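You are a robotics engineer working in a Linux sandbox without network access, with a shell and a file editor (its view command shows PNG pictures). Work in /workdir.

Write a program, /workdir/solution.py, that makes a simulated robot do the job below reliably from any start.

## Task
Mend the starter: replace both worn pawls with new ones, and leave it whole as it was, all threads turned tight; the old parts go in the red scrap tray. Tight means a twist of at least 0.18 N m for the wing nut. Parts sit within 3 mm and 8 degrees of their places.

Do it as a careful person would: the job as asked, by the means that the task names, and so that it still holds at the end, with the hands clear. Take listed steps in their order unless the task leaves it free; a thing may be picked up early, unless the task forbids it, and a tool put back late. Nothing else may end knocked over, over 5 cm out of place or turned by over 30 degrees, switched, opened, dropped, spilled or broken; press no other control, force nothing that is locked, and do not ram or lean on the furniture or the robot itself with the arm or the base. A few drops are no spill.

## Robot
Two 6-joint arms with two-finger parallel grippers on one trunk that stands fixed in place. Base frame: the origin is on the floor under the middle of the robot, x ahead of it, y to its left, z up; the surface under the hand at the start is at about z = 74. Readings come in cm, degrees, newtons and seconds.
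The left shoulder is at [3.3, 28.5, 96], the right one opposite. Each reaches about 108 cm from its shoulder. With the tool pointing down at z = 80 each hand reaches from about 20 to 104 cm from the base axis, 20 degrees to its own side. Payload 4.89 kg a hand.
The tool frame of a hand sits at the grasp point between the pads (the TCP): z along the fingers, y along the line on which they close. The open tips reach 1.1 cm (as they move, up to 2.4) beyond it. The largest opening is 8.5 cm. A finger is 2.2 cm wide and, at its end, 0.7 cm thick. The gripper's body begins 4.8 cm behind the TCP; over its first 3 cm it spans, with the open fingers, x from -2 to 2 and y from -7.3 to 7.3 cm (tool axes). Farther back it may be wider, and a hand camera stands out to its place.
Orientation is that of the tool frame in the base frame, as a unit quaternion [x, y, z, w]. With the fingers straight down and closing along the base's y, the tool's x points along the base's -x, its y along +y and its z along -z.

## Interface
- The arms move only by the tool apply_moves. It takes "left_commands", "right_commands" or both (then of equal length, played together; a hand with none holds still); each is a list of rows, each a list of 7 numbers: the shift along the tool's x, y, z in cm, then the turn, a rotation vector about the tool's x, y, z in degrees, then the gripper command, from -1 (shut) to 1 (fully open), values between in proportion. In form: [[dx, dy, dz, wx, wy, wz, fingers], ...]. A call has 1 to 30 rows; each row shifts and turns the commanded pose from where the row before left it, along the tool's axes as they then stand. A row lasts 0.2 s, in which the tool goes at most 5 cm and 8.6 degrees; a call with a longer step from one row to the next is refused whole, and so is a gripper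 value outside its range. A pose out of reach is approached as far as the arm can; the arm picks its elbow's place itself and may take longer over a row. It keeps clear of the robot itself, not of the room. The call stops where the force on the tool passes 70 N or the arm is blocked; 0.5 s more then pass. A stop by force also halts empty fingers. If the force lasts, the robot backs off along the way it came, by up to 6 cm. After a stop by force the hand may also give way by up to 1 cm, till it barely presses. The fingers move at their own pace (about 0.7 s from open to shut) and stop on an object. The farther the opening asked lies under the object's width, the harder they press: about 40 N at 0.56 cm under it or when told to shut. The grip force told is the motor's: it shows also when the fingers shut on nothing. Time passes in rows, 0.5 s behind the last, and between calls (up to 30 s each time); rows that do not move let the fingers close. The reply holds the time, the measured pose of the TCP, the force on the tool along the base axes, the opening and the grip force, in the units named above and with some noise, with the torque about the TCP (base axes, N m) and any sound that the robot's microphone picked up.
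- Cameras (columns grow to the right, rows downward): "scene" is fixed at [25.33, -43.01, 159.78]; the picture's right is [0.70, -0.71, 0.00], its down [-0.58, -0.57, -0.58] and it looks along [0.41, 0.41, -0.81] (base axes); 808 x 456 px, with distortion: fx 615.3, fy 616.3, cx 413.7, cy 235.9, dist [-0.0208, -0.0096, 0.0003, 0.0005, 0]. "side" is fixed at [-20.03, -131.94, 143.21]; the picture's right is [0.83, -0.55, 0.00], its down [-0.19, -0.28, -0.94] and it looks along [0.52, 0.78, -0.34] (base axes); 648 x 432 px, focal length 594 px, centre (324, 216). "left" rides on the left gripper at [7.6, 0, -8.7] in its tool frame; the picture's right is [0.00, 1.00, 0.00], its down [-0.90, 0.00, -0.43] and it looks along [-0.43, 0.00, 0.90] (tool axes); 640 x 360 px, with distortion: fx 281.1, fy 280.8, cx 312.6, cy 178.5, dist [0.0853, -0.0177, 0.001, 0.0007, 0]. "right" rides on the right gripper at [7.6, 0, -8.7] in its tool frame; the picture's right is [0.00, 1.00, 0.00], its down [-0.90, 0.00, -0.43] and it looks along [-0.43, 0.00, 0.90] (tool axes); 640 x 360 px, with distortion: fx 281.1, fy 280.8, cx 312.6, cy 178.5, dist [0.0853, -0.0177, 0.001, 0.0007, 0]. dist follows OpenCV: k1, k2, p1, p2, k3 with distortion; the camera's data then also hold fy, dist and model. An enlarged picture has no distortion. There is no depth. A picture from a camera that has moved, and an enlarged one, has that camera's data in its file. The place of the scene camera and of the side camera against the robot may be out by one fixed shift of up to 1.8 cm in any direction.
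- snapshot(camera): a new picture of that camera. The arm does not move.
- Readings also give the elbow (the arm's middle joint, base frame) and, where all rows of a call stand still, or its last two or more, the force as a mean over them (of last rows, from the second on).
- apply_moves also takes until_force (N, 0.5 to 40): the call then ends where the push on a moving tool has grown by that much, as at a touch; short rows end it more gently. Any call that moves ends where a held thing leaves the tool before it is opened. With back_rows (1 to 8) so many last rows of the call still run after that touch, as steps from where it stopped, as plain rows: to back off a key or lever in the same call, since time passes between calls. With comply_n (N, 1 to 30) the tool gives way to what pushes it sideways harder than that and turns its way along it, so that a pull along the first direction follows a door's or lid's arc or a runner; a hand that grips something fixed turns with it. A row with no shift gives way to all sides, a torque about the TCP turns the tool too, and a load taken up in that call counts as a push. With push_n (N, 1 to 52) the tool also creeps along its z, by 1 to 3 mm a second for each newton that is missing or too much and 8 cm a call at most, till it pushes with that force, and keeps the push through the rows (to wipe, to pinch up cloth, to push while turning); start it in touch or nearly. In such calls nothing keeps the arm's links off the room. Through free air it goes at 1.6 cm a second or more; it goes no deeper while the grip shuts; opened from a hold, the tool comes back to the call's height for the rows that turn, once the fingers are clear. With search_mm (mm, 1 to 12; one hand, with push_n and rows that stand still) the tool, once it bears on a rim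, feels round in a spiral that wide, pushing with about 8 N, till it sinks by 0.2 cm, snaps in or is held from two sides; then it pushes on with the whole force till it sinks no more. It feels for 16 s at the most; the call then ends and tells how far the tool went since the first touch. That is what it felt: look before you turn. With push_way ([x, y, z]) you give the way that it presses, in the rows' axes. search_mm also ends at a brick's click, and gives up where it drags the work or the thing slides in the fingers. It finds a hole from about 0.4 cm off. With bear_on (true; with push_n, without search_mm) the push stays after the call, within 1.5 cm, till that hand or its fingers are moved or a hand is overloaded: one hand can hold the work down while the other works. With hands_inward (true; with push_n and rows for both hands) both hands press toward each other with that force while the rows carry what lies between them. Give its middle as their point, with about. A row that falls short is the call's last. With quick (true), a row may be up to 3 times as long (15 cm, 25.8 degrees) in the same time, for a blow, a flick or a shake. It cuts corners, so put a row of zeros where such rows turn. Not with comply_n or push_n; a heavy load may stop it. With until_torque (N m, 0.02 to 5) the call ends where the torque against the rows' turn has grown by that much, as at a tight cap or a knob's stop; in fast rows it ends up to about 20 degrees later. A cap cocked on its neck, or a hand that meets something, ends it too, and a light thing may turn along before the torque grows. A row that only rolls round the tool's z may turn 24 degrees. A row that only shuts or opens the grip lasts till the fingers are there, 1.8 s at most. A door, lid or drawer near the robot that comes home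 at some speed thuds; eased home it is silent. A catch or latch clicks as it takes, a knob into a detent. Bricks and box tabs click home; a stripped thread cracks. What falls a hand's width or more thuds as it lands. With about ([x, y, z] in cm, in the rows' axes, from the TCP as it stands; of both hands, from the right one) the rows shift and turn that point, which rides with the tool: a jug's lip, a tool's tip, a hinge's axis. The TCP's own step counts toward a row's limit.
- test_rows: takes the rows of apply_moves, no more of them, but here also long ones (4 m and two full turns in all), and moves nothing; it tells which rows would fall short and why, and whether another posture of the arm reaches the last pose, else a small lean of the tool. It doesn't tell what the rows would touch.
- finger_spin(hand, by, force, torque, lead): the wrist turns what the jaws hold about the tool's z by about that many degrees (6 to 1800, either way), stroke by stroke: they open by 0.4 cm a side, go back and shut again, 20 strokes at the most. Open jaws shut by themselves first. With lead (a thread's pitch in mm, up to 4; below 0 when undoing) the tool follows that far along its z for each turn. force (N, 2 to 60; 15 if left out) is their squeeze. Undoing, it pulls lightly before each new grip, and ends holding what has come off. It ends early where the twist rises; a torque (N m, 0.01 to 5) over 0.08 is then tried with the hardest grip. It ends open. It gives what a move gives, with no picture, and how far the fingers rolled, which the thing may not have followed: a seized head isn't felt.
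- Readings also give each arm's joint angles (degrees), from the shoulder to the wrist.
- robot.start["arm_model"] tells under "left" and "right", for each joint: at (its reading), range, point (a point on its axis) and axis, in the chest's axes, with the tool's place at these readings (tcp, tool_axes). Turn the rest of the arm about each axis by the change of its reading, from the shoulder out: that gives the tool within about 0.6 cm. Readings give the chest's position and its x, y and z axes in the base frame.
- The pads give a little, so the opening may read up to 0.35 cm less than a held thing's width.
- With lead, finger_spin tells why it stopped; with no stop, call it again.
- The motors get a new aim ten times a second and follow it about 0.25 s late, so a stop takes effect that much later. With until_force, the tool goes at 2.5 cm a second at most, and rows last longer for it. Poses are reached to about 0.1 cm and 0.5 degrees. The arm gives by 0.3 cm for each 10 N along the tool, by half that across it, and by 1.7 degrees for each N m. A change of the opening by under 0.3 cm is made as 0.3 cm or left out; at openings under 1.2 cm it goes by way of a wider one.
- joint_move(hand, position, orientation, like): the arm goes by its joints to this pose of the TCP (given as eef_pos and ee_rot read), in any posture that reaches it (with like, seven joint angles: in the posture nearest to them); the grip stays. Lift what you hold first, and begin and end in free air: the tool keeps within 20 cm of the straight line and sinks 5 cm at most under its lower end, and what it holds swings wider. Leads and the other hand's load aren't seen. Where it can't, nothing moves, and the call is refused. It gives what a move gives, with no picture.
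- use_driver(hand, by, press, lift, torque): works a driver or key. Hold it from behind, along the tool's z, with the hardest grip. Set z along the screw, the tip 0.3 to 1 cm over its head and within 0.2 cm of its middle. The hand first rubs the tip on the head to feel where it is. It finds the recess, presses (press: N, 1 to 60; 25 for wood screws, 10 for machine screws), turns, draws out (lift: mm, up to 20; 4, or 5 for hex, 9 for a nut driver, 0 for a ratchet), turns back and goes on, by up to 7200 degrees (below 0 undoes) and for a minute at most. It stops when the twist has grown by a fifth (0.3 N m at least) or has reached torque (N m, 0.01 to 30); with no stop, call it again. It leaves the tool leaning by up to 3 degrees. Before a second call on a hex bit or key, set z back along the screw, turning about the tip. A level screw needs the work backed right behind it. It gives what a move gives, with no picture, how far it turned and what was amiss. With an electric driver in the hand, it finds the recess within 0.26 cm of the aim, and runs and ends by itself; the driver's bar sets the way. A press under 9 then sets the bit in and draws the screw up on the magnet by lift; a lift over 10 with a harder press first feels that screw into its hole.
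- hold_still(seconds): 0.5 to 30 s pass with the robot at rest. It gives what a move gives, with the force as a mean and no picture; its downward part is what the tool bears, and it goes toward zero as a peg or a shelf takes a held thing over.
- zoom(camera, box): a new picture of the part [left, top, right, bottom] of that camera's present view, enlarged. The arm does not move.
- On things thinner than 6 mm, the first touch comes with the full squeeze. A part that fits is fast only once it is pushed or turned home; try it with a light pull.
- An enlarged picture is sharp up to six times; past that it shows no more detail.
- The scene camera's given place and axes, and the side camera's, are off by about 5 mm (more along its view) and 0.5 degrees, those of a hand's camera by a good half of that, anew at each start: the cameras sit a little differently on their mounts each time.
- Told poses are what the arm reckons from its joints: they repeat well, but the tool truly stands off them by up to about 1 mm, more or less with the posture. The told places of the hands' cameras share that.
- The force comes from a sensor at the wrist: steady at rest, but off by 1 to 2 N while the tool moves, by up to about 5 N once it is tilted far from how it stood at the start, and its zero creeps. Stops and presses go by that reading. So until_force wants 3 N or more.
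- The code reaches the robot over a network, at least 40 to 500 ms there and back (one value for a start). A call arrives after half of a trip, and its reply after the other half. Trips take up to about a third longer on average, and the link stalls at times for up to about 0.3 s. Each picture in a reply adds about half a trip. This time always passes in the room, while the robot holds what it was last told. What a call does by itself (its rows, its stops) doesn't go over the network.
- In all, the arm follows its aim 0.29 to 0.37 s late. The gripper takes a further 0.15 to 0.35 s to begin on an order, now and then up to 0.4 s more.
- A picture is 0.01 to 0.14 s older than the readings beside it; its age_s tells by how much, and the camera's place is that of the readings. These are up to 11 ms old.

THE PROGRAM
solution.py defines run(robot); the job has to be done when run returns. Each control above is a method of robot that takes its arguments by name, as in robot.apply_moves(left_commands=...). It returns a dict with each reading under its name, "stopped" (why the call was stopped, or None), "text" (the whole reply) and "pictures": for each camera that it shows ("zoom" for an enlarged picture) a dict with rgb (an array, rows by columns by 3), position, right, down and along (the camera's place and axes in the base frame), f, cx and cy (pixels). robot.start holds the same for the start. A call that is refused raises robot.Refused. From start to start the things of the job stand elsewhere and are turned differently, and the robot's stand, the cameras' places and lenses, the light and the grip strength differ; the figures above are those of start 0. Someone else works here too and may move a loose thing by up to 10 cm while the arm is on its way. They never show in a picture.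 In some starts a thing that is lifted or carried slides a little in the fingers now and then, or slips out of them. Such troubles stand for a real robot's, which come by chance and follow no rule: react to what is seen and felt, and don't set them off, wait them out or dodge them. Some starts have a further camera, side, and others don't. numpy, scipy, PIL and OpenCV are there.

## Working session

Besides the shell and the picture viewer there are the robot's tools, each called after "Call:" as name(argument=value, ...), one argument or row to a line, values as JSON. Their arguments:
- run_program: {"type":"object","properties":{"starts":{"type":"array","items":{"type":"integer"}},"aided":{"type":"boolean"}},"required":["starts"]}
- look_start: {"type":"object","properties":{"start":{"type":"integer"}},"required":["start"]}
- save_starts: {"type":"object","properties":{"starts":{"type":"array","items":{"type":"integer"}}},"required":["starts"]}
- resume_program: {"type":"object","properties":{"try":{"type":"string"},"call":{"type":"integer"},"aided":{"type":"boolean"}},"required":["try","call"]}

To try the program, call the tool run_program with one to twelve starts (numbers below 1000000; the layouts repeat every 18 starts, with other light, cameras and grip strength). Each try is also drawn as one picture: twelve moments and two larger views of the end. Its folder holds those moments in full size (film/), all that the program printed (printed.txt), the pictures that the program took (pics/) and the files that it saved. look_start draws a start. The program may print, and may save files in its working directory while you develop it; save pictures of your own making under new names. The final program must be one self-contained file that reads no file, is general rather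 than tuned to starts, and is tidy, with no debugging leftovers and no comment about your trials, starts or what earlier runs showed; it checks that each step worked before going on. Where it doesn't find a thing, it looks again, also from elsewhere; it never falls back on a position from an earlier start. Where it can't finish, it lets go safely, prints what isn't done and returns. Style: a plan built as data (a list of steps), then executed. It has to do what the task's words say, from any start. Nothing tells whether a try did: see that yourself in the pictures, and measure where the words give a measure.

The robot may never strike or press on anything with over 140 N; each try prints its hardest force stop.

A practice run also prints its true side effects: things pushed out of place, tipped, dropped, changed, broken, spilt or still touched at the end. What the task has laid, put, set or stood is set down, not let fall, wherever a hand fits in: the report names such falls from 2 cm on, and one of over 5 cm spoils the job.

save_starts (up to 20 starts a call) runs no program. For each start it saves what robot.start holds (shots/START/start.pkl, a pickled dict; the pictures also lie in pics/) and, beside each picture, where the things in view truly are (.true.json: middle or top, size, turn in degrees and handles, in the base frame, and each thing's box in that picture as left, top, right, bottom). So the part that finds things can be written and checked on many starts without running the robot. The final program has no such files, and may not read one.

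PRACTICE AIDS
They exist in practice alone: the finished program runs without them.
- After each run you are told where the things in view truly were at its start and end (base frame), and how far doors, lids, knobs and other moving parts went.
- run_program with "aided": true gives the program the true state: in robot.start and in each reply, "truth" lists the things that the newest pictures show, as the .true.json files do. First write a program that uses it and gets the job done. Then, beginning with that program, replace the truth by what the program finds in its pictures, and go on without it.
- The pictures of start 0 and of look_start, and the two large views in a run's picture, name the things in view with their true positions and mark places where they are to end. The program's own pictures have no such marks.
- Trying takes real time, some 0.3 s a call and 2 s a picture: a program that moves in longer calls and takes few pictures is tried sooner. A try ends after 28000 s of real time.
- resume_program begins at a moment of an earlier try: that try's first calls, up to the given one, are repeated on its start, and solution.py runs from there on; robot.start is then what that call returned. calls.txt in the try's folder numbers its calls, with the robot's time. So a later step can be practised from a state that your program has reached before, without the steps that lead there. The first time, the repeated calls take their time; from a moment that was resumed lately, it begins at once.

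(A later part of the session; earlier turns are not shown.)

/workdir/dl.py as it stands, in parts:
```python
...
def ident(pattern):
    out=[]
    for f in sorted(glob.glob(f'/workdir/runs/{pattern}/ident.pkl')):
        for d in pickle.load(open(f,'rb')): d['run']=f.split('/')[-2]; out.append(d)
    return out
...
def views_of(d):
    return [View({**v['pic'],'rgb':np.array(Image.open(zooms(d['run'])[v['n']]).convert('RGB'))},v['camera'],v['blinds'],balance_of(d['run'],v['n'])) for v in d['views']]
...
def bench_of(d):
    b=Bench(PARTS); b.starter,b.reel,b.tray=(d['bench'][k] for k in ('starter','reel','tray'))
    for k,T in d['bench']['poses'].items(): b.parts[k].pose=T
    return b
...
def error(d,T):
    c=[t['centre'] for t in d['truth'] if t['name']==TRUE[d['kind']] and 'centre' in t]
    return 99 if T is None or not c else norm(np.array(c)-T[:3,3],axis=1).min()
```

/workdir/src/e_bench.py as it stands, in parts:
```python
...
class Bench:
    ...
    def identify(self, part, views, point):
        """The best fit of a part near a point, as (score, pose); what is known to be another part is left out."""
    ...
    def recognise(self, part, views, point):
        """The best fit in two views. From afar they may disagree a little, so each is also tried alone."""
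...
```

```bash
cd /workdir; cat src/f_plan.py src/g_job.py src/h_run.py
```

```text
# ---------------------------------------------------------------- ways to take a part and places to bring it

@dataclass
class Grasp:
    """A part in the fingers: `held` is its pose in the tool's frame, `opening` lets it go.

    `exact` tells that it is held true enough to be fitted; it may hang `droop` lower than thought.
    """
    part: Part
    arm: Arm
    pose: np.ndarray
    held: np.ndarray
    width: float
    exact: bool
    opening: float
    droop: float = 0.0

    def feel(self):
        """Compare the fingers' opening with what it should be: a change means that the part has turned."""
        change, self.width = abs(self.arm.width - self.width), self.arm.width
        self.exact = self.exact and change < 0.2
        self.droop = self.part.kind.radius + 0.8 if change > 0.4 else self.droop

    def points(self):
        part = place(self.held, self.part.kind.shape.corners)
        return np.r_[hand_points(self.width), part, part + (0, 0, self.droop)]

    def tool_for(self, point, yaw, lean):
        """The tool's pose that has the part's middle at a point."""
        T = tool_pose((0, 0, 0), yaw, lean)
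        return shifted(T, point - place(T, self.held[:3, 3]))

    def clear(self, T, ground, margin):
        """Whether the hand fits in at this pose, open and shut, and the arm can come down to it."""
        points = np.r_[place(T, np.r_[hand_points(self.width), hand_points(self.opening)]), self.arm.wrist_points(T)]
        reached = self.arm.reaches(T) and self.arm.reaches(shifted(T, (0, 0, 4)))
        return reached and ground.clearance(points, margin) > -0.01

    def landing(self, points, turns, ground):
        """The first tool pose that sets the part down on one of the points with room all round."""
        for point, (roll, lean) in product(points, turns):
            T = self.tool_for(point, self.arm.heading(point) + roll, lean)
            T[2, 3] += point[2] - place(T, self.points())[:, 2].min()
            if self.clear(T, ground, 1.0) and ground.clearance(place(T, self.points()), 1.0) > -0.01:
                return T


class Place:
    """Where a part is to go. As such: anywhere on the table, out of the way."""
    upright, floor = True, TABLE + 0.6

    def __init__(self, bench, point=None):
        self.bench, self.point = bench, bench.stud if point is None else point

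    def reached(self, part):
        return part.kind.bottom(part.pose) < TABLE + 0.2

    def serves(self, arm):
        return arm.reaches(arm.upright(self.point + (0, 0, 8)))

    def admits(self, grasp):
        return False

    def target(self, grasp, ground):
        """The tool's pose at which the part is let go here, if there is one."""


class Spot(Place):
    """A stop on the table on the way, where the part is set down with the tool at a given lean."""

    def __init__(self, bench, points, lean):
        super().__init__(bench)
        self.points, self.lean = points, lean

    def target(self, grasp, ground):
        near = (point for point in self.points if grasp.arm.distance(point) < 88)
        rolls = (90, -90, 60, -60, 120, -120) if self.lean > 30 else (30, -30, 90)
        return grasp.landing(list(islice(near, 0, 120, 3)), [(roll, self.lean) for roll in rolls], ground)


class Tray(Place):
    upright, floor = False, TABLE + TRAY_RIM

    def __init__(self, bench):
        super().__init__(bench, bench.tray[:3, 3])

    def reached(self, part):
        return self.bench.in_tray(part)

    def points(self):
        """Points of its floor, those first that leave half of it free for another part."""
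        inside = grid(span(4.5, 1.5), span(2.4, 1.2), (TRAY_FLOOR,))
        return place(self.bench.tray, sorted(inside, key=lambda point: norm(abs(point[:2]) - (3, 0))))

    def serves(self, arm):
        return any(arm.reaches(tool_pose(p + (0, 0, 6), arm.heading(p), -24)) for p in self.points())

    def admits(self, grasp):
        return self.serves(grasp.arm)

    def target(self, grasp, ground):
        for turns in ([(0, 0), (45, 0), (-45, 0), (90, 0)], [(0, -12)], [(0, -24)], [(0, -36)]):
            T = grasp.landing(self.points(), turns, ground)
            if T is not None:
                return T


class Seat(Place):
    """A part's place on the starter, over a pin or the stud."""

    def __init__(self, bench, seat):
        self.pose = bench.reel @ seat
        super().__init__(bench, self.pose[:3, 3])

    def serves(self, arm):
        return arm.reaches(arm.upright(self.point + (0, 0, 4)))

    def reached(self, part):
        if part.kind is WING_NUT:
            return self.bench.on_stud(part)
        off = inv(self.pose) @ part.pose
        askew = abs(bearing(off[:3, 0])) if part.kind.period else 0
        return norm(off[:3, 3]) < 0.3 and tilt(off) < 7 and askew < 5

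    def admits(self, grasp):
        lean = upright_lean(grasp.held)
        level = tilt(tool_pose((0, 0, 0), 0, lean) @ grasp.held) < 6
        return grasp.exact and level and abs(lean) < 20 and self.serves(grasp.arm)

    def target(self, grasp, ground):
        lean, heading = upright_lean(grasp.held), grasp.arm.heading(self.point)
        own = bearing(self.pose[:3, 0]) - bearing((tool_pose((0, 0, 0), 0, lean) @ grasp.held)[:3, 0])
        yaws = {360: [own], 180: [heading + 120], 0: [heading + 30, heading - 60]}[grasp.part.kind.period]
        poses = [grasp.tool_for(self.point, yaw, lean) for yaw in yaws if self.admits(grasp)]
        return next((T for T in poses if grasp.clear(shifted(T, (0, 0, 0.1)), ground, 0.12)), None)


def pinches(part, arm):
    """The ways to close on a part from above, each with its cost, not yet minding what is in the way."""
    for hold, sign in product([*part.kind.holds, *part.kind.oblique_holds(part.pose)], (1, -1)):
        axis, point = sign * part.pose[:3, :3] @ hold.axis, place(part.pose, hold.point)
        slant, yaw = abs(np.degrees(np.arcsin(np.clip(axis[2], -1, 1)))), bearing(axis) - 90
        own = wrap(-upright_lean(inv(tool_pose(point, yaw)) @ part.pose), 90)
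        for lean, aside in product({0, -25, round(own) if 4 < abs(own) < 35 else 0}, (0, 0.5, -0.5, 0.9, -0.9)):
            T = tool_pose(point, yaw, lean) @ frame((aside, 0, hold.depth - finger_tips(hold.width)))
            if slant < 40 and arm.reaches(T):
                cost = hold.cost + slant + abs(lean) / 3 + 25 * abs(aside) + 10 * (not hold.exact)
                cost += abs(arm.wrist(T)[1]) / 60 + arm.distance(point) / 10
                cost += 150 * sum(norm((T - M)[:3, 3]) < 1.2 and abs(T[:3, 1] @ M[:3, 1]) > 0.85 for M in part.missed)
                exact = hold.exact and slant < 6 and abs(aside) < 0.6
                yield cost, Grasp(part, arm, T, inv(T) @ part.pose, hold.width, exact, hold.width + 1.1)


def fitted_in(grasp, ground, crowded):
    """The grasp with its opening, place and height eased so that the fingers fit in, if they can."""
    for spare, off in ((1.1, 0), (0.6, 0), (1.1, 0.3), (1.1, -0.3), (0.7, 0.15), (0.7, -0.15)):
        opening, T = grasp.width + spare, grasp.pose @ frame((0, off, 0))
        room = min(crowded.clearance(place(T, hand_points(opening)), 0.12),
                   ground.clearance(place(T, hand_points(grasp.width)), 0.0))
        eased = replace(grasp, pose=shifted(T, (0, 0, max(0, 0.1 - room))), opening=opening)
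        if room > -0.25 and eased.clear(eased.pose, ground, 0.0):
            held = inv(eased.pose @ frame((0, -off, 0))) @ grasp.part.pose
            return replace(eased, held=held)


def stops(grasp, righting):
    """The leans at which a held part could be set down on the way, each with its cost."""
    kind, upright = grasp.part.kind, round(upright_lean(grasp.held))
    for lean in {round(grasp.arm.angles(grasp.pose)[1]), 65, 80, upright if -30 < upright < 65 else 0}:
        T = tool_pose((0, 0, 0), 0, lean)
        turns, topple = kind.settles(T @ grasp.held)
        fall = kind.bottom(T @ grasp.held) - place(T, hand_points(grasp.width))[:, 2].min()
        if fall < 1.2:
            yield 100 * (1 + turns * righting) + topple / 2 + abs(lean) / 5 + 50 * max(fall, 0), lean


def choose(bench, part, goal, arm, helpers):
    """The arm's best grasp and where it leads: to the goal, or to a stop that one of the helpers reaches."""
    ground, crowded = bench.ground(part), bench.ground()
    spots = [point for point in bench.spots(part) if any(helper.distance(point) < 86 for helper in helpers)]
    ways = []
    for cost, grasp in pinches(part, arm):
        ways += [(cost, grasp, goal)] if goal.admits(grasp) else []
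        ways += [(cost + more, grasp, Spot(bench, spots, lean)) for more, lean in stops(grasp, goal.upright)]
    for _, grasp, leg in sorted(ways, key=lambda way: way[0]):
        grasp = fitted_in(grasp, ground, crowded)
        if grasp and leg.target(grasp, ground) is not None:
            return grasp, leg
    return None, None


# ---------------------------------------------------------------- the work

class Job:
    """The steps of the plan. Each is one go at its aim and tells whether that aim is seen to be met."""
    AHEAD, LOOKOUT_HEIGHT = np.array([70.0, 0, TABLE]), 104
    LOOKOUTS = (-4, 0), (-20, -14), (-2, -22), (-34, -16), (-20, 14), (-2, 22), (-34, 16)
    NUT_OPENING, TIGHT = 5.2, 0.23

    def __init__(self, robot, kinds):
        self.arms = [Arm(robot, side) for side in ('right', 'left')]
        self.arm, self.grasp, self.bench = self.arms[0], None, Bench(kinds)

    # Getting about

    def nearest(self, point):
        return min(self.arms, key=lambda arm: arm.distance(point))

    def travel(self, arm, target):
        """Bring an empty hand to a pose, or as near above it as is safe, the other hand out of the way."""
        for other in self.arms:
            if other is not arm and norm((other.pose - other.standby)[:3, 3]) > 1.5:
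                self.glide(other, other.standby)
        self.arm = arm
        self.glide(arm, target)

    def glide(self, arm, target):
        way = route(arm, target, hand_points(arm.opening), self.bench.ground(), TABLE + 2, 2.0, 2.5, 2)
        arm.lift(way[0])
        arm.follow(way[1:])

    def carry(self, leg):
        """Bring the held part low over the bench to just above its place; return the pose that sets it there."""
        grasp, ground = self.grasp, self.bench.ground(self.grasp.part)
        grasp.feel()
        target = leg.target(grasp, ground)
        if target is None:
            raise Trouble('it cannot be brought there as it is held')
        round_stud = arc(7, self.bench.stud[:2], step=45)
        way = route(self.arm, target, grasp.points(), ground, leg.floor, 0.8, 1.0, 1, round_stud)
        self.check_hold()
        if self.arm.lift(way[0], until_force=15):
            self.release()
            raise Trouble('it is caught and cannot be lifted')
        self.check_hold()
        self.arm.follow(way[1:])
        self.check_hold()
        return target

    def lookouts(self, centre):
        """Look down on a point from all round; yield each wide view while the hand stands there."""
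        for dx, dy in self.LOOKOUTS:
            point = (max(centre[0] + dx, 34), centre[1] + dy, self.LOOKOUT_HEIGHT)
            arm = self.nearest(point)
            self.travel(arm, arm.within_reach(tool_pose(point, 0)))
            yield arm.look()

    # Finding things

    def close_views(self, arm, point, half):
        now = arm.angles(arm.pose)[0] - arm.heading(arm.pose[:3, 3])
        views = []
        for roll in (40, -40) if now > 0 else (-40, 40):
            T = arm.upright(point + (0, 0, 6.5), roll)
            self.travel(arm, arm.within_reach(T, T[:3, 0] + (0, 0, 0.7)))
            views.append(arm.look(point, half))
        return views

    def sight(self, part, arm, point):
        """Look closely from two sides for a part near a point; tell whether it is there."""
        for _ in range(3):
            score, pose = self.bench.recognise(part, self.close_views(arm, point, part.kind.radius + 1.4), point)
            if score < 0.75 * part.kind.likely or norm(pose[:3, 3] - point) < 1.2:
                break
            point = pose[:3, 3]
        if score > part.kind.likely:
            part.pose = pose
        return score > part.kind.likely

    def leads(self, part, view, centre, reach):
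        """Where the part seems to be, as seen from this lookout, the likeliest first."""
        bench, fits = self.bench, []
        for point in view.islands(bench.things(part), bench.surroundings())[:6] + bench.nooks(part, centre, reach):
            shown = view.open[view.index(view.project(point))] and self.nearest(point).distance(point) < Arm.RANGE
            if shown and not any(score > Bench.SURE for score, _ in fits):
                fits.append(bench.identify(part, [self.arm.look(point, part.kind.radius + 3)], point))
        return [T[:3, 3] for score, T in sorted(fits, key=lambda fit: -fit[0]) if score > 0.9 * part.kind.likely]

    def hunt(self, part, centre, reaches):
        """Seek a part on the open table, and in the nooks within each of these distances of a point."""
        for reach in reaches:
            tried = []
            for view in self.lookouts(centre):
                for point in self.leads(part, view, centre, reach)[:4]:
                    if all(norm(point - other) > 1.5 for other in tried):
                        tried.append(point)
                        if self.sight(part, self.nearest(point), point):
                            return
        raise Stuck('a part is nowhere to be seen')

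    def fixtures(self, shape, period, centre):
        """Yield likely poses of a large thing, each with a closer view of it, from one lookout after another."""
        for view in self.lookouts(centre):
            score, T = find_fixture(view, shape, period, grid(range(45, 106, 10), range(-50, 51, 10)))
            if score > Bench.LIKELY:
                view = self.arm.look(T[:3, 3], 13)
                yield view, standing(refine([view], shape, T, STANDING, 0.4)[1])
        raise Stuck('it is nowhere to be seen')

    def check_tray(self):
        """See from above the tray where it now stands, from higher up if it is not where it was."""
        arm, bench = self.arm, self.bench
        score, T = refine([arm.look()], TRAY, bench.tray, STANDING, 0.6)
        if score < 0.6:
            arm.move(arm.within_reach(arm.upright(bench.tray[:3, 3] + (-5, 0, 26))), 1.5)
            score, T = find_fixture(arm.look(), TRAY, 180, grid(span(10, 5), span(10, 5)) + bench.tray[:3, 3])
        if score < 0.6:
            raise Trouble('the tray is not where it was')
        bench.move_tray(standing(T))

    def check_hold(self):
        if not self.arm.holds():
            raise Trouble('it is no longer in the fingers')

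    def check_grasp(self):
        """See how the part now sits between the fingers: it may have twisted, slid or tipped."""
        grasp, tool = self.grasp, self.arm.measured
        kind, T = grasp.part.kind, tool @ grasp.held
        views = [self.arm.look(T[:3, 3], kind.radius + 1.4)]
        twisted, tipped = ([turned(T, axis * np.radians(angle)) for angle in angles]
                           for axis, angles in ((T[:3, 2], span(24, 6)), (tool[:3, 1], span(40, 10))))
        level = match(views, kind.shape, twisted, np.zeros((1, 3)), (0.1, 0.1, 0.03, 1, 1, 4), 0.2)[0]
        slid = match(views, kind.shape, tipped, grid((0,), (0,), span(1.2, 0.1)), (0.25, 0.25, 0.25, 8, 8, 8))[0]
        if slid[0] > level[0] + (0.3 if kind is SPRING else 0.08):
            grasp.held = inv(tool) @ slid[1]
        elif kind is not SPRING:
            grasp.held = inv(tool) @ level[1]

    # Handling parts

    def take(self, grasp):
        arm = grasp.arm
        self.travel(arm, grasp.pose)
        arm.grip(grasp.opening)
        grasp.part.missed.append(grasp.pose)
        arm.move(grasp.pose, 0.5, until_force=8)
        if arm.pose[2, 3] > grasp.pose[2, 3] + 0.3:
            raise Trouble('the fingers met something')
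        arm.grip(0)
        if not arm.holds() or arm.rise(0.4, 0.2, until_force=15):
            arm.grip(grasp.opening)
            raise Trouble('the fingers did not get hold of it')
        grasp.part.missed.clear()
        self.grasp = grasp

    def release(self):
        grasp, self.grasp = self.grasp, None
        grasp.part.pose = self.arm.measured @ grasp.held
        self.arm.grip(grasp.opening)

    def lower(self, target, force):
        """Come down gently until something is felt; return how far above the target that was."""
        self.arm.move(shifted(target, (0, 0, -0.6 - self.grasp.droop)), 0.15, until_force=force)
        self.check_hold()
        return self.arm.measured[2, 3] - target[2, 3]

    def deliver(self, leg):
        """Carry the held part to a place, see to it that part and place are as thought, and let it go there."""
        self.carry(leg)
        if isinstance(leg, Seat):
            self.check_grasp()
        elif isinstance(leg, Tray):
            self.check_tray()
        target = self.carry(leg)
        if isinstance(leg, Seat):
            self.start_thread(target) if self.grasp.part.kind is WING_NUT else self.slip_on(target)
        elif self.lower(target, 4) > 0.9:
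            self.bench.avoid(target[:3, 3])
            raise Trouble('something lies where it was to go')
        self.release()

    def slip_on(self, target):
        """Lower a part over its pin or the stud, feeling for the hole if it catches."""
        if self.lower(target, 8) > 0.45:
            self.arm.rest(5, push_n=8, search_mm=4)
            if self.lower(shifted(self.arm.pose, (0, 0, target[2, 3] - self.arm.pose[2, 3])), 8) > 0.45:
                raise Trouble('it does not go onto its seat')

    def set_down(self):
        lean = min(stops(self.grasp, False), default=(0, 0))[1]
        self.deliver(Spot(self.bench, self.bench.spots(self.grasp.part), lean))

    def free_hand(self):
        """Set down what the hand still holds, or note where it was lost."""
        arm, grasp = self.arm, self.grasp
        if grasp:
            arm.rest(2)
        if grasp and arm.holds():
            self.set_down()
        elif grasp:
            point = place(arm.measured, grasp.held[:3, 3])
            point[2] = Ground(self.bench.things(grasp.part, posts=False)).height(point) + 0.6
            grasp.part.pose, self.grasp = frame(point), None
            if arm.width < 0.3:
                arm.rise(2.5)
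            arm.grip(grasp.opening)
        elif arm.opening == 0:
            arm.grip(self.NUT_OPENING)

    # The wing nut

    def meet_nut(self, nut, way):
        """Bring the open fingers round the nut's hub with the wrist wound back; return the wrist's roll."""
        arm, hub, heading = self.arm, WING_NUT.holds[0], self.arm.heading(nut.middle)
        roll = wrap(bearing(nut.pose[:3, 0]) - heading + 75 * way, 180) - 75 * way
        height = nut.middle[2] + hub.point[2] - hub.depth + finger_tips(hub.width)
        target = tool_pose((*self.bench.stud[:2], height), heading + roll)
        turn = heading + roll - arm.angles(arm.pose)[0]
        if abs(turn) > 2:
            arm.roll(turn)
        if norm((target - arm.measured)[:3, 3]) > 0.14 and arm.move(target, 0.5, until_force=10):
            raise Trouble('the fingers met something')
        return roll

    def grip_nut(self, nut, way):
        """Take a new grip on the nut where it is seen to be; return the turn that the wrist has room for."""
        self.arm.grip(self.NUT_OPENING)
        self.meet_nut(nut, way)
        score, T = self.bench.nut_on_stud([self.arm.look(nut.middle, 3)], 0.04)[0]
        if score > Bench.LIKELY:
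            nut.pose = T
        roll = self.meet_nut(nut, way)
        self.arm.grip(0)
        if not self.arm.holds():
            raise Trouble('the nut is not on the stud')
        return min(180, 165 - roll) if way > 0 else -min(180, 115 + roll)

    def turn_nut(self, nut, angle, step, **options):
        nut.pose = nut.pose @ frame((0, 0, THREAD_PITCH * angle / 360), angle)
        return self.arm.roll(angle, step, **options)

    def nut_height(self, nut):
        """How far the nut stands above where it is tight."""
        return nut.middle[2] - TABLE - NUT_SEAT[2, 3]

    def lifts(self):
        """Pull lightly on the held nut; tell whether it comes up, and so is not in its thread."""
        height = self.arm.measured[2, 3]
        return not self.arm.rise(0.6, 0.1, until_force=4) and self.arm.measured[2, 3] > height + 0.35

    def unscrew(self, nut):
        """Undo the nut stroke by stroke until it lifts off, and lay it on the table."""
        arm, hub = self.arm, WING_NUT.holds[0]
        for _ in range(24):
            self.turn_nut(nut, self.grip_nut(nut, 1), 20)
            held = inv(arm.pose) @ nut.pose
            if self.nut_height(nut) > 0.55 and self.lifts():
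                self.grasp = Grasp(nut, arm, arm.pose, held, hub.width, True, hub.width + 1.1)
                return self.set_down()
        raise Trouble('the nut does not come off')

    def start_thread(self, target):
        """Set the nut on the stud and turn it under a light push until a pull no longer lifts it."""
        arm = self.arm
        if self.lower(shifted(target, (0, 0, 0.8)), 5) > 0.2:
            arm.rest(5, push_n=6, search_mm=3)
        blocked = arm.orbit(self.bench.stud, -230, push_n=4, until_torque=0.22)
        if not blocked and self.lifts():
            raise Trouble('the thread did not take')
        self.grasp.opening = self.NUT_OPENING

    def screw_down(self, nut):
        """Turn the nut until it resists; tell whether that is down on its seat."""
        for _ in range(24):
            if self.turn_nut(nut, self.grip_nut(nut, -1), 8, until_torque=0.22):
                return self.nut_height(nut) < 0.2
        return False

    def nip_up(self):
        """Turn on by small steps until the twist that is felt at rest says tight."""
        for _ in range(24):
            self.arm.rest(3)
            if abs(self.arm.twist) > self.TIGHT:
                return True
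            self.arm.roll(-2, 1)
        return False

    # Steps

    def calibrate(self, side):
        arm = next(arm for arm in self.arms if arm.side == side)
        for dx, dy in (0, 0), (-12, 0), (0, -10 * arm.inward), (12, 0):
            arm.move(shifted(arm.pose, (dx, dy, 0)))
            if arm.calibrate():
                return True
        return False

    def find_starter(self):
        """Find the starter, and by its pull handle which way round it stands."""
        for view, T in self.fixtures(STARTER, 360, self.AHEAD):
            score, yaw = max((refine([view], HANDLE, T @ frame(yaw=yaw), (0.3, 0.3, 0.1, 0.5, 0.5, 1), 0.4)[0], yaw)
                             for yaw in (0, 180))
            if score > 0.3:
                self.bench.move_starter(standing(refine([view], STARTER, T @ frame(yaw=yaw), STANDING, 0.4)[1]))
                return True

    def find_tray(self):
        for view, T in self.fixtures(TRAY, 180, self.bench.stud):
            if view.share(TRAY, T, view.pixels(lambda r, g, b: r > 2 * g)) > 0.5:
                self.bench.move_tray(T)
                return True

    def survey(self, *names):
        """Chart the table round the starter and find the parts that lie on it."""
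        bench, views, parts = self.bench, [], [self.bench.parts[name] for name in names]
        for view in self.lookouts(bench.stud):
            views.append(view)
            for point in view.islands(bench.things(), bench.surroundings())[:6]:
                missing = [part for part in parts if part.pose is None]
                if missing:
                    score, T = bench.identify(missing[0], [self.arm.look(point, 5)], point)
                    missing[0].pose = T if score > 0.7 else None
        bench.free, bench.tall = chart(views, bench.things(), bench.surroundings())
        for part in parts:
            if part.pose is None:
                self.hunt(part, bench.stud, (15,))
        return True

    def find_stud(self):
        """Fix the stud's place by the nut on it, and make both arms agree on that place."""
        bench = self.bench
        arms = [arm for arm in self.arms if Seat(bench, NUT_SEAT).serves(arm)]
        for k, arm in enumerate(sorted(arms, key=lambda arm: -arm.distance(bench.stud))):
            score, T = bench.nut_on_stud(self.close_views(arm, bench.stud + NUT_SEAT[:3, 3], 3.5), 1.0)[0]
            if score < Bench.LIKELY:
                return False
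            off = (T[:3, 3] - bench.stud) * (1, 1, 0)
            arm.correct(off) if k else bench.move_starter(shifted(bench.starter, off))
        return bool(arms)

    def find_seats(self, *names):
        bench = self.bench
        views = self.close_views(self.nearest(bench.stud), bench.stud + (0, 0, REEL_TOP + 0.6), 5)
        poses = [bench.starter @ frame(yaw=yaw) for yaw in range(-90, 90, 3)]
        score, reel = match(views, PAWL_PAIR, poses, np.zeros((1, 3)), (0.03, 0.03, 0.03, 0.1, 0.1, 10))[0]
        bench.reel = frame(bench.stud, bearing(reel[:3, 0]))
        for name, seat in zip(names, PAWL_SEATS):
            bench.parts[name].pose = bench.reel @ seat
        return score > 0.5

    def bring(self, name, sort, *where):
        """Look at a part and, unless it is at its goal, move it there or a leg nearer."""
        bench, part, goal = self.bench, self.bench.parts[name], sort(self.bench, *where)
        helpers = [arm for arm in self.arms if goal.serves(arm)]

        def effort(arm):
            far = arm.distance(part.middle)
            direct = arm in helpers and far < 89
            return (max(far, arm.distance(goal.point)) if direct else 100 + far) - 4 * (arm is self.arm)

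        arms = [arm for arm in self.arms if arm.distance(part.middle) < Arm.RANGE] or [self.nearest(part.middle)]
        for arm in sorted(arms, key=effort):
            if not self.sight(part, arm, part.middle):
                self.hunt(part, part.middle, (5, 15))
            if goal.reached(part):
                return True
            if part.kind is WING_NUT and bench.on_stud(part):
                self.unscrew(part)
                return False
            grasp, leg = choose(bench, part, goal, arm, helpers)
            if grasp:
                self.take(grasp)
                self.deliver(leg)
                return False
        raise Trouble('the fingers find no room to take it')

    def fasten(self, name):
        """Get the nut onto the stud and turn it tight; take it off again if it binds on the way."""
        nut = self.bench.parts[name]
        if not self.bring(name, Seat, NUT_SEAT):
            return False
        if not self.screw_down(nut):
            self.unscrew(nut)
            return False
        tight = self.nip_up()
        self.arm.grip(self.NUT_OPENING)
        seen = self.sight(nut, self.arm, nut.middle)
        return tight and seen and self.bench.on_stud(nut) and self.nut_height(nut) < 0.2

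    def withdraw(self):
        for arm in self.arms:
            self.travel(arm, arm.standby)
        return True


# ---------------------------------------------------------------- the plan

PARTS = {'nut': WING_NUT, 'spring': SPRING, 'plate': CAM_PLATE,
         'worn 1': WORN_PAWL, 'worn 2': WORN_PAWL, 'new 1': NEW_PAWL, 'new 2': NEW_PAWL}

PLAN = [
    ('check the right camera', Job.calibrate, 'right'),
    ('check the left camera', Job.calibrate, 'left'),
    ('find the starter', Job.find_starter),
    ('find the scrap tray', Job.find_tray),
    ('find the new pawls', Job.survey, 'new 1', 'new 2'),
    ('find the stud', Job.find_stud),
    ('take off the wing nut', Job.bring, 'nut', Place),
    ('take off the spring', Job.bring, 'spring', Place),
    ('take off the cam plate', Job.bring, 'plate', Place),
    ('find the worn pawls', Job.find_seats, 'worn 1', 'worn 2'),
    ('scrap the first worn pawl', Job.bring, 'worn 1', Tray),
    ('scrap the second worn pawl', Job.bring, 'worn 2', Tray),
    ('fit the first new pawl', Job.bring, 'new 1', Seat, PAWL_SEATS[0]),
    ('fit the second new pawl', Job.bring, 'new 2', Seat, PAWL_SEATS[1]),
    ('see that the first still sits', Job.bring, 'new 1', Seat, PAWL_SEATS[0]),
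    ('put on the cam plate', Job.bring, 'plate', Seat, PLATE_SEAT),
    ('put on the spring', Job.bring, 'spring', Seat, SPRING_SEAT),
    ('screw the wing nut on tight', Job.fasten, 'nut'),
    ('draw the hands back', Job.withdraw),
]
GOES = 24


def attempt(job, aim, step, *arguments):
    """Go at one step until it is seen to be done; tell whether it is."""
    for _ in range(GOES):
        try:
            job.free_hand()
            if step(job, *arguments):
                return True
        except Trouble as trouble:
            print(f'{aim}: {trouble}')
        except Stuck as reason:
            print(f'{aim}: {reason}')
            break
    return False


def run(robot):
    job = Job(robot, PARTS)
    for k, step in enumerate(PLAN):
        if not attempt(job, *step):
            attempt(job, *PLAN[-1])
            print('Not done:', '; '.join(aim for aim, *_ in PLAN[k:-1]))
            return
    print('Done: new pawls fitted, worn pawls in the tray, wing nut tight.')
```

```bash
cd /workdir; cat dl.py ds.py t15.py t16.py t16b.py t22.py build.sh src/z_dev.py src/z_inject.py lg.py st.py; ls runs | tail -50
```

```text
# dev loader
import glob, pickle, cv2, numpy as np
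from PIL import Image
for _f in sorted(glob.glob('/workdir/src/[a-y]_*.py')): exec(compile(open(_f).read(), _f, 'exec'))
def load(run, name='shots.pkl'):
    S=pickle.load(open(f'/workdir/runs/{run}/{name}','rb'))
    for s in S:
        if s['pic']['rgb'].ndim<3: s['pic']['rgb']=cv2.imdecode(s['pic']['rgb'],1)
    return S
def undist(pic):
    if 'dist' in pic and np.any(pic['dist']):
        K=np.array([[pic['f'],0,pic['cx']],[0,pic['fy'],pic['cy']],[0,0,1]]); K2=K.copy(); K2[1,1]=pic['f']
        pic=dict(pic); pic['rgb']=cv2.undistort(pic['rgb'],K,np.array(pic['dist']),None,K2); pic['dist']=[0]*5; pic['fy']=pic['f']
    return pic
def campose(pic):
    T=np.eye(4); T[:3]=np.c_[pic['right'],pic['down'],pic['along'],pic['position']]; return T
def toolpose(s):
    T=np.eye(4); T[:3,:3]=Rotation.from_quat(s['rot']).as_matrix(); T[:3,3]=s['pos']; return T
def draw(view, shape=None, T=None, edges=True, im=None, gain=1.0, col=(0,255,0)):
    im=(np.clip(view.rgb*gain,0,255).astype('u1') if im is None else im).copy()
    if edges: im[view.index(view.points)]=(255,0,255)
    if shape is not None:
        for u,v in view.outline(shape,T)[1]: cv2.circle(im,(int(round(u*8)),int(round(v*8))),8,col,-1,shift=3)
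    return im
def ortho(view,T,half,res):
    n=int(2*half*res); a=(np.arange(n)+.5)/res-half
    X,Y=np.meshgrid(a,-a)
    uv=view.project(place(T,np.stack([X,Y,0*X],-1))).astype('f4')
    return cv2.remap(view.rgb,uv[...,0],uv[...,1],cv2.INTER_LINEAR)
def ticks(im,half,res,step=1,lines=False):
    im=im.copy()
    for v in span(half,step):
        p=int((v+half)*res); L=im.shape[0] if lines else 6
        o=im.copy(); cv2.line(o,(p,0),(p,L),(0,255,0));cv2.line(o,(0,p),(L,p),(0,255,0)); im=cv2.addWeighted(o,.35 if lines else 1,im,.65 if lines else 0,0)
        if round(v/step)%2==0:
            cv2.putText(im,f'{v:g}',(p-6,18),0,.35,(0,255,0));cv2.putText(im,f'{-v:g}',(8,p+3),0,.35,(0,255,0))
    return im
def label(im,t):
    im=im.copy(); cv2.putText(im,t,(4,im.shape[0]-6),0,.5,(0,0,0),3); cv2.putText(im,t,(4,im.shape[0]-6),0,.5,(255,255,0),1); return im
def sheet(ims,cols,name='m',scale=1):
    if scale!=1: ims=[cv2.resize(i,None,fx=scale,fy=scale,interpolation=cv2.INTER_AREA) for i in ims]
    h=max(i.shape[0] for i in ims);w=max(i.shape[1] for i in ims)
    W=np.zeros((h*((len(ims)+cols-1)//cols),w*cols,3),'u1')
    for k,i in enumerate(ims): W[k//cols*h:k//cols*h+i.shape[0],k%cols*w:k%cols*w+i.shape[1]]=i
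    Image.fromarray(W).save(f'/workdir/pics/{name}.png')
np.set_printoptions(precision=3,suppress=True,linewidth=170)
def ident(pattern):
    out=[]
    for f in sorted(glob.glob(f'/workdir/runs/{pattern}/ident.pkl')):
        for d in pickle.load(open(f,'rb')): d['run']=f.split('/')[-2]; out.append(d)
    return out
@lru_cache
def zooms(run):
    st,calls=pickle.load(open(f'/workdir/runs/{run}/calls.pkl','rb')); calls=[c for c in calls if not isinstance(c[2],str)]
    files=sorted(glob.glob(f'/workdir/runs/{run}/pics/*_zoom.png'),key=lambda f:int(f.split('/')[-1].split('_')[0]))
    return dict(zip([k+1 for k,c in enumerate(calls) if c[0]=='zoom'],files))
def views_of(d):
    return [View({**v['pic'],'rgb':np.array(Image.open(zooms(d['run'])[v['n']]).convert('RGB'))},v['camera'],v['blinds'],balance_of(d['run'],v['n'])) for v in d['views']]
@lru_cache
def _bal(run):
    st,calls=pickle.load(open(f'/workdir/runs/{run}/calls.pkl','rb')); calls=[c for c in calls if not isinstance(c[2],str)]
    F=pickle.load(open('/workdir/faces.pkl','rb')); B={}
    for s in ('left','right'):
        rgb=st['pictures'][s]['rgb']; table=np.median(rgb[:180,:,1]); grey=F.get((run,s),(FINGER_HUE*60,))[0]
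        B[s]=FINGER_HUE/(grey+1)*(grey[1]+1)*TABLE_GREEN/(table+1)
    return {k+1:B[c[1]['camera']] for k,c in enumerate(calls) if c[0]=='zoom'}
def balance_of(run,n): return _bal(run)[n]
def bench_of(d):
    b=Bench(PARTS); b.starter,b.reel,b.tray=(d['bench'][k] for k in ('starter','reel','tray'))
    for k,T in d['bench']['poses'].items(): b.parts[k].pose=T
    return b
TRUE={'WING_NUT':'wing nut','SPRING':'brake spring','CAM_PLATE':'cam plate','NEW_PAWL':'new pawl','WORN_PAWL':'worn pawl'}
def error(d,T):
    c=[t['centre'] for t in d['truth'] if t['name']==TRUE[d['kind']] and 'centre' in t]
    return 99 if T is None or not c else norm(np.array(c)-T[:3,3],axis=1).min()
"ds.py RUN : replay and store every identify call (without pixels) in runs/RUN/ident.pkl"
import rp, sys, pickle, copy, glob, numpy as np
run=sys.argv[1]; out=[]
def hook(G):
    names={id(G[k]):k for k in ('WING_NUT','SPRING','CAM_PLATE','NEW_PAWL','WORN_PAWL')}
    def tag(r,*a,**k): r.n=G['DEV']['n']
    G['spy'](G['Arm'],'look',tag)
    def after(r,b,part,views,p):
        out.append(dict(n=G['DEV']['n'],name=next(k for k,v in b.parts.items() if v is part),kind=names[id(part.kind)],point=p.copy(),result=r,
            views=[dict(n=v.n,pic={k:x for k,x in v.picture.items() if k!='rgb'},camera=v.camera,blinds=v.blinds) for v in views],
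            bench=dict(starter=b.starter,reel=b.reel,tray=b.tray,poses={k:None if v.pose is None else v.pose.copy() for k,v in b.parts.items()}),
            truth=G['DEV']['truth']))
    G['spy'](G['Bench'],'identify',after)
G,job,r=rp.replay(run,10000,hook)
pickle.dump(out,open(f'runs/{run}/ident.pkl','wb')); print(run,len(out),r.n)
from dl import *
import sys
ims=[]
for a in sys.argv[1:]:
    run,n=a.split(':'); d=next(d for d in ident(run) if d['n']==int(n))
    b=bench_of(d); part=b.parts[d['name']]; V=views_of(d); s,T=b.identify(part,V,d['point'])
    for v in V: ims.append(label(draw(v,part.kind.shape if T is not None else None,T,gain=1.3,edges=False),f"{run} {n} {s:.2f} z{0 if T is None else T[2,3]:.1f} t{0 if T is None else tilt(T):.0f}"))
sheet(ims,4,scale=0.6)
from dl import *
import sys,time
D=ident(sys.argv[1])[int(sys.argv[2])::2]; Q={}; rng=np.random.default_rng(0); t0=time.time()
D=[d for d in D if (d['result'][0]<0.8 or rng.random()<0.15) and (d['kind']!='SPRING' or len(d['views'])==2 or rng.random()<0.1)]
rng.shuffle(D)
for d in D:
    if time.time()-t0>500: break
    b=bench_of(d); part=b.parts[d['name']]; V=views_of(d); t1=time.time()
    s,T=b.identify(part,V,d['point']); e1=error(d,T)
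    if e1<90: Q.setdefault(d['kind']+str(len(V))+('T' if e1<0.35*(4-len(V))/2 or (len(V)==1 and e1<2) else 'f'),[]).append((round(float(s),2),f"{d['run'][1:3]}/{d['run'][9:]}:{d['n']}",round(e1,1),round(time.time()-t1,1)))
    if d['kind']!='CAM_PLATE' and len(V)==2 and rng.random()<0.3:
        P=b.parts['plate']
        if norm(P.middle-d['point'])>9: P.pose=None; Q.setdefault('plate absent f',[]).append((round(float(b.identify(P,V,d['point'])[0]),2),d['run'][9:]+f":{d['n']}",0,0))
pickle.dump(Q,open(f'o{sys.argv[2]}.pkl','wb'))
import pickle
Q={}
for k in (0,1):
    for a,b in pickle.load(open(f'o{k}.pkl','rb')).items(): Q.setdefault(a,[]).extend(b)
for k,v in sorted(Q.items()):
    v.sort(reverse=k[-1]=='f'); print(k,len(v),'med',v[len(v)//2][0],'tmax',max(x[3] for x in v),*[f'{a}({b},{c})' for a,b,c,_ in v[:4]])
from dl import *
import sys
ims=[]
for a in sys.argv[1:]:
    run,n=a.split(':'); d=next(d for d in ident(run) if d['n']==int(n))
    b=bench_of(d); part=b.parts[d['name']]; V=views_of(d)
    s,T=max((f for batch in b.fits(part,V,d['point']) for f in batch),key=lambda f:f[0])
    v=V[-1]; px=v.pixels(part.kind.coloured); inside=v.silhouettes([(part.kind.shape,T)])>0
    print(a,round(float(s),2),'err',round(error(d,T),2),'tilt',round(tilt(T)),'share',round(float(v.share(part.kind.shape,T,px)),2),'rgb pct',np.percentile(v.rgb[inside],[25,50,75],axis=0).round().tolist(),'img med',np.median(v.rgb.reshape(-1,3),0))
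    for v in V: ims.append(label(draw(v,part.kind.shape,T,gain=1.0,edges=part.kind is not SPRING),f"{run} {n} {s:.2f}"))
sheet(ims,2)
#!/bin/bash
# build.sh [dev files...]
cd /workdir; cat src/[a-y]_*.py "$@" > solution.py; python -m pyflakes solution.py 2>/dev/null; python -c "import solution"; wc -l solution.py


# ---- dev tail
import pickle, time, traceback, copy
DEV = dict(log=None, robot=None, truth=[], t=0, n=0, job=None)
def L(*a):
    with np.printoptions(precision=2, suppress=True, linewidth=200):
        print(f"[{DEV['n']:3d} {DEV['t']:5.0f}]", *a, file=DEV['log'], flush=True)
def P(T):
    return 'None' if T is None else f'{T[:3, 3].round(2)} yaw {bearing(T[:3, 0]):.0f} tilt {tilt(T):.0f}'
TRUE = {id(WING_NUT): 'wing nut', id(SPRING): 'brake spring', id(CAM_PLATE): 'cam plate', id(NEW_PAWL): 'new pawl', id(WORN_PAWL): 'worn pawl'}
def truth(kind, p):
    c = [t for t in DEV['truth'] if t['name'] == TRUE[id(kind)] and 'centre' in t]
    if not c: return ''
    t = min(c, key=lambda t: norm(np.array(t['centre']) - p))
    return f"| true {t['centre']} yaw {t['yaw'] + 90 * ('pawl' in t['name'])} tilt {t.get('tilt')} err {(p - t['centre']).round(2)}"
class Rec:
    def __init__(s, robot):
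        s.r, s.Refused, s.start, s.calls = robot, robot.Refused, robot.start, []
    def __getattr__(s, name):
        def call(**kw):
            try: rep = getattr(s.r, name)(**kw)
            except s.Refused as e:
                s.calls.append((name, kw, str(e))); L('REFUSED', e); raise
            DEV['n'] += 1; DEV['t'] = rep.get('time_s', DEV['t'])
            if rep.get('pictures'): DEV['truth'] = rep.get('truth') or []
            keep = dict(rep); keep['pictures'] = {k: {a: b for a, b in v.items() if a != 'rgb'} for k, v in rep.get('pictures', {}).items()}
            s.calls.append((name, kw, keep))
            if name == 'apply_moves':
                side = 'left' if 'left_commands' in kw else 'right'; rows = kw[side + '_commands']
                opts = {k: v for k, v in kw.items() if 'commands' not in k}
                extra = [l[:150] for l in rep['text'].split('\n') if l and not l.startswith(('left', 'right', 'chest', 'time'))]
                L('    .', side[0], len(rows), opts or '', rep[side + '_eef_pos'], 'q7', rep[side + '_joint angles'][-1], 'w', rep[side + '_width'], 'F', rep[side + '_contact_force'], 'Mz', rep[side + '_moment'][2], extra or '')
            return rep
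        return call
def spy(owner, name, after=None, before=None):
    f = owner[name] if isinstance(owner, dict) else getattr(owner, name)
    def g(*a, **k):
        if before: before(*a, **k)
        r = f(*a, **k)
        if after: after(r, *a, **k)
        return r
    owner.__setitem__(name, g) if isinstance(owner, dict) else setattr(owner, name, g)
G = globals()
spy(G, 'attempt', before=lambda job, aim, *a: (DEV.update(job=job), L('=====', aim)))
spy(Arm, 'calibrate', lambda r, arm: L('calibrated', arm.side, r, arm.mount[:3, 3]))
spy(Arm, 'correct', lambda r, arm, e: L('bias', arm.side, e))
spy(G, 'find_fixture', lambda r, *a: L('fixture', round(r[0], 2), P(r[1])))
spy(Bench, 'move_tray', lambda r, b, T: L('tray', P(T)))
spy(Bench, 'move_starter', lambda r, b, T: L('starter', P(T)))
spy(Bench, 'identify', lambda r, b, part, views, p: L('identify', TRUE[id(part.kind)], len(views), 'at', p.round(1), round(r[0], 2), P(r[1]), truth(part.kind, p if r[1] is None else r[1][:3, 3])))
spy(Bench, 'nut_on_stud', lambda r, b, views, play: L('  nut', round(r[0][0], 2), P(r[0][1]), truth(WING_NUT, r[0][1][:3, 3])))
spy(Job, 'hunt', before=lambda job, part, c, r: L('HUNT', TRUE[id(part.kind)], c))
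spy(Job, 'find_seats', lambda r, job, *a: L('reel', r, P(job.bench.reel)))
spy(Job, 'check_grasp', lambda r, job: L('held', P(job.grasp.held), 'lean', round(upright_lean(job.grasp.held)), truth(job.grasp.part.kind, (job.arm.measured @ job.grasp.held)[:3, 3])), lambda job: L('held was', P(job.grasp.held)))
spy(Job, 'lower', lambda r, job, T, f: L('lowered', round(r, 2)))
spy(G, 'choose', lambda r, b, part, goal, arm, h: L('CHOOSE', arm.side, *([type(r[1]).__name__, getattr(r[1], 'lean', ''), 'w', r[0].width, round(r[0].opening, 2), 'tool', r[0].pose[:3, 3], np.array(arm.angles(r[0].pose)), 'held', r[0].held[:3, 3], r[0].exact] if r[0] else ['NONE'])))
spy(Trouble, '__init__', before=lambda s, *a: L('TROUBLE', *a))
spy(Stuck, '__init__', before=lambda s, *a: L('STUCK', *a))
_run = run
def run(robot):
    DEV['log'] = DEV['log'] or open('log.txt', 'w'); rec = DEV['robot'] = Rec(robot); t0 = time.process_time()
    try: _run(rec)
    except Exception:
        L(traceback.format_exc()); print(traceback.format_exc()[-900:])
    finally:
        if not DEV.get('replay'):
            start = dict(robot.start); pickle.dump((start, rec.calls), open('calls.pkl', 'wb'))
        print('calls', DEV['n'], 'time', DEV['t'], 'cpu', round(time.process_time() - t0))
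_match = match
def match(views, shape, poses, shifts, spread, slack=0.25, each=3):
    r = _match(views, shape, poses, shifts, spread, slack, each)
    if shape is NEW_PAWL.shape and r[0][0] > 0.7 and len(poses) > 100:
        L('   sides', len(views), [round(float(max([s for s, T in r if lo <= tilt(T) <= hi], default=0)), 2) for lo, hi in ((0, 45), (45, 135), (135, 180))])
    if len(poses) == 9 and len(views) == 1 and shape is not FINGER_FACES: L('   ingrasp', round(r[0][0], 2))
    return r

# ---- dev: injected drops (also while lifting and lowering)
import zlib, sys
INJ = dict(rng=None, n=0, p=0.12, most=3)
_follow = Arm.follow
def follow(arm, way, **options):
    job = DEV['job']
    if INJ['rng'] is None:
        INJ['rng'] = np.random.default_rng(zlib.crc32(DEV['robot'].start['pictures']['left']['rgb'].tobytes()) + SALT)
    rng = INJ['rng']
    callers = [sys._getframe(k).f_code.co_name for k in (1, 2, 3)]
    kind = 'carry' if callers[0] == 'carry' else 'lift' if callers[2] == 'carry' else 'lower' if callers[1] == 'lower' else None
    if kind and job.grasp and job.grasp.arm is arm and len(way) > 2 and INJ['n'] < INJ['most'] and rng.random() < INJ['p'] * (0.5 if kind == 'lower' else 1):
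        INJ['n'] += 1
        k = rng.integers(1, len(way) + 1) if kind != 'lower' else rng.integers(1, max(2, len(way) - 6))
        if _follow(arm, way[:k], **options): return True
        L('INJECT', kind, TRUE[id(job.grasp.part.kind)], P(arm.measured @ job.grasp.held), 'from stud', (place(arm.measured, job.grasp.held[:3, 3]) - job.bench.stud).round(1))
        arm.grip(job.grasp.width + 0.8); arm.grip(0)
        raise Trouble('it slipped out of the fingers')
    return _follow(arm, way, **options)
Arm.follow = follow
SALT = 1
"lg.py run [from to] : event log without routine lines; with a range all lines"
import sys,re
L=open(f'/workdir/runs/{sys.argv[1]}/log.txt').read().split('\n')
for l in L:
    m=re.match(r'\[\s*(\d+)',l); n=int(m[1]) if m else None
    if len(sys.argv)>2:
        if n is None or int(sys.argv[2])<=n<=int(sys.argv[3]):
            if len(sys.argv)>4 and ('    . ' in l or '  nut ' in l): continue
            print(re.sub(r' +',' ',l.replace('the force on the tool changed by as much as was asked','TOUCH').replace('; the commanded pose now','#').split('#')[0])[:210])
    elif re.search('INJECT|TROUBLE|STUCK|HUNT|REFUSED|NONE|Error|Spot [^0]|False',l): print(re.sub(r' +',' ',l)[:170])
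import sys,re,glob,pickle,numpy as np
for d in sorted(glob.glob(f'runs/{sys.argv[1]}_*'),key=lambda d:int(d.split('start')[1])):
    st,calls=pickle.load(open(d+'/calls.pkl','rb')); seq=[];cur=[];mz=[];F=0
    for nm,kw,rep in calls:
        if nm!='apply_moves' or isinstance(rep,str): continue
        side='left' if 'left_commands' in kw else 'right'; g=kw[side+'_commands'][0][6]; w=rep[side+'_width']
        F=max(F,np.linalg.norm(rep[side+'_contact_force']))
        if g==-1: cur.append(w); mz.append(abs(rep[side+'_moment'][2])); gf=rep[side+'_gripper_force']
        elif cur:
            if cur[0]>3: seq.append(f'{cur[0]}>{cur[-1]}')
            cur=[]
    print(d[5:],'grip',gf,' '.join(seq),'Mz max',max(mz),'last',mz[-1],'F',round(F))
014_start17
014_start4
014_start5
014_start7
014_start8
014_start9
015_start18
015_start19
015_start20
015_start21
015_start22
015_start23
015_start24
015_start25
015_start28
015_start33
016_start19
016_start21
016_start23
016_start25
016_start26
016_start27
016_start29
016_start30
016_start31
016_start33
017_start30
017_start31
017_start32
017_start34
017_start35
017_start36
017_start37
017_start38
017_start39
017_start40
017_start41
017_start42
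018_start41
018_start43
018_start44
018_start45
018_start46
018_start47
018_start48
018_start49
018_start50
018_start51
018_start52
018_start53
```

```bash
cd /workdir; cat > t26.py <<'EOF'
from dl import *
import sys,time
def go(d):
    b=bench_of(d); part=b.parts[d['name']]; V=views_of(d); t=time.time()
    s0,T0=b.identify(part,V,d['point']); t1=time.time(); s,T=b.recognise(part,V,d['point'])
    print(d['run'],d['n'],d['kind'],'was',round(float(d['result'][0]),2),'joint',round(float(s0),2),round(error(d,T0),2),'rec',round(float(s),2),round(error(d,T),2),'t',round(t1-t,1),round(time.time()-t1,1),flush=True)
D=[d for p in ('015*','017*','018*') for d in ident(p) if len(d['views'])==2 and d['result'][0]<(0.7 if 'PAWL' in d['kind'] else 0.65 if d['kind']!='CAM_PLATE' else 0.55)]
print(len(D))
seen={}
out=[]
for d in D:
    k=(d['run'],d['name']); seen[k]=seen.get(k,0)+1
    if seen[k]<=3: out.append(d)
print(len(out))
for d in out[int(sys.argv[1])::2]: go(d)
EOF
export OMP_NUM_THREADS=1; (timeout 560 python t26.py 0 > o0.txt 2>&1 &) ; timeout 560 python t26.py 1 > o1.txt 2>&1; sleep 5; cat o0.txt o1.txt | sort
```

```text
015_start18 146 SPRING was 0.0 joint 0.24 2.35 rec 0.24 2.35 t 2.1 4.4
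015_start18 161 SPRING was 0.48 joint 0.68 0.17 rec 0.68 0.17 t 2.1 2.1
015_start18 177 SPRING was 0.59 joint 0.74 0.09 rec 0.74 0.09 t 2.1 2.2
015_start18 318 NEW_PAWL was 0.27 joint 0.34 8.95 rec 0.34 8.95 t 3.5 6.5
015_start19 224 NEW_PAWL was 0.12 joint 0.11 6.39 rec 0.11 6.39 t 3.0 6.1
015_start19 266 NEW_PAWL was 0.51 joint 0.51 7.35 rec 0.51 7.35 t 4.4 8.5
015_start20 240 NEW_PAWL was 0.1 joint 0.15 8.82 rec 0.15 8.82 t 3.0 5.5
015_start21 132 WING_NUT was 0.3 joint 0.24 2.82 rec 0.24 2.82 t 5.1 9.1
015_start21 161 SPRING was 0.6 joint 0.78 0.12 rec 0.78 0.12 t 3.7 3.7
015_start21 165 SPRING was 0.49 joint 0.7 0.11 rec 0.7 0.11 t 3.4 3.4
015_start21 193 SPRING was 0.53 joint 0.7 0.11 rec 0.7 0.11 t 3.0 2.8
015_start22 245 NEW_PAWL was 0.53 joint 0.53 15.35 rec 0.53 15.35 t 4.3 7.8
015_start22 328 SPRING was 0.0 joint 0.0 99 rec 0.0 99 t 1.9 3.8
015_start23 208 WORN_PAWL was 0.0 joint 0.0 99 rec 0.0 99 t 4.3 8.8
015_start25 220 WORN_PAWL was 0.58 joint 0.82 0.1 rec 0.82 0.1 t 2.0 1.9
015_start28 247 NEW_PAWL was 0.42 joint 0.53 3.25 rec 0.53 3.25 t 4.2 7.8
015_start28 256 NEW_PAWL was 0.33 joint 0.32 6.43 rec 0.32 6.43 t 4.3 8.0
015_start33 150 SPRING was 0.0 joint 0.0 99 rec 0.0 99 t 3.7 7.7
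015_start33 183 SPRING was 0.0 joint 0.2 11.24 rec 0.2 11.24 t 3.7 7.5
015_start33 225 SPRING was 0.4 joint 0.63 0.12 rec 0.63 0.12 t 2.0 4.3
017_start34 261 CAM_PLATE was 0.04 joint 0.04 12.99 rec 0.04 12.99 t 1.8 3.5
017_start36 258 CAM_PLATE was 0.06 joint 0.06 8.85 rec 0.06 8.85 t 1.8 3.4
017_start41 326 WING_NUT was 0.0 joint 0.0 99 rec 0.0 99 t 3.2 6.1
017_start42 258 CAM_PLATE was 0.21 joint 0.21 3.96 rec 0.21 3.96 t 1.9 3.6
018_start43 238 WORN_PAWL was 0.45 joint 0.45 0.08 rec 0.83 0.13 t 4.0 5.3
018_start43 257 WORN_PAWL was 0.29 joint 0.29 28.14 rec 0.29 28.14 t 3.8 6.9
018_start43 282 WORN_PAWL was 0.0 joint 0.0 99 rec 0.0 99 t 4.5 8.5
018_start44 245 NEW_PAWL was 0.19 joint 0.19 1.22 rec 0.19 1.22 t 2.9 5.6
018_start45 153 SPRING was 0.0 joint 0.0 99 rec 0.0 99 t 1.7 3.6
018_start47 217 NEW_PAWL was 0.47 joint 0.47 21.47 rec 0.47 21.47 t 3.1 6.0
018_start47 221 NEW_PAWL was 0.57 joint 0.57 17.34 rec 0.57 17.34 t 2.9 5.6
018_start47 225 NEW_PAWL was 0.59 joint 0.59 15.87 rec 0.59 15.87 t 3.1 5.3
018_start47 345 SPRING was 0.0 joint 0.0 99 rec 0.0 99 t 1.8 3.4
018_start48 241 NEW_PAWL was 0.47 joint 0.47 22.5 rec 0.47 22.5 t 3.1 6.1
018_start48 245 NEW_PAWL was 0.51 joint 0.51 22.5 rec 0.51 22.5 t 2.9 4.2
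018_start49 138 SPRING was 0.0 joint 0.7 0.04 rec 0.7 0.04 t 3.5 3.5
018_start49 182 SPRING was 0.0 joint 0.54 0.04 rec 0.54 0.03 t 3.3 6.9
018_start49 200 SPRING was 0.0 joint 0.63 0.02 rec 0.63 0.02 t 3.6 7.3
018_start51 194 WORN_PAWL was 0.0 joint 0.0 99 rec 0.0 99 t 3.6 7.0
018_start51 248 NEW_PAWL was 0.51 joint 0.51 21.44 rec 0.51 21.44 t 3.2 5.0
018_start51 357 WING_NUT was 0.0 joint 0.0 99 rec 0.0 99 t 4.9 9.2
41
41
79
79
```

```bash
cd /workdir; export OMP_NUM_THREADS=1; python t15.py 018_start47:221 018_start47:225 018_start48:245 018_start51:248 015_start22:245 015_start19:266
```

```text
(no output)
```

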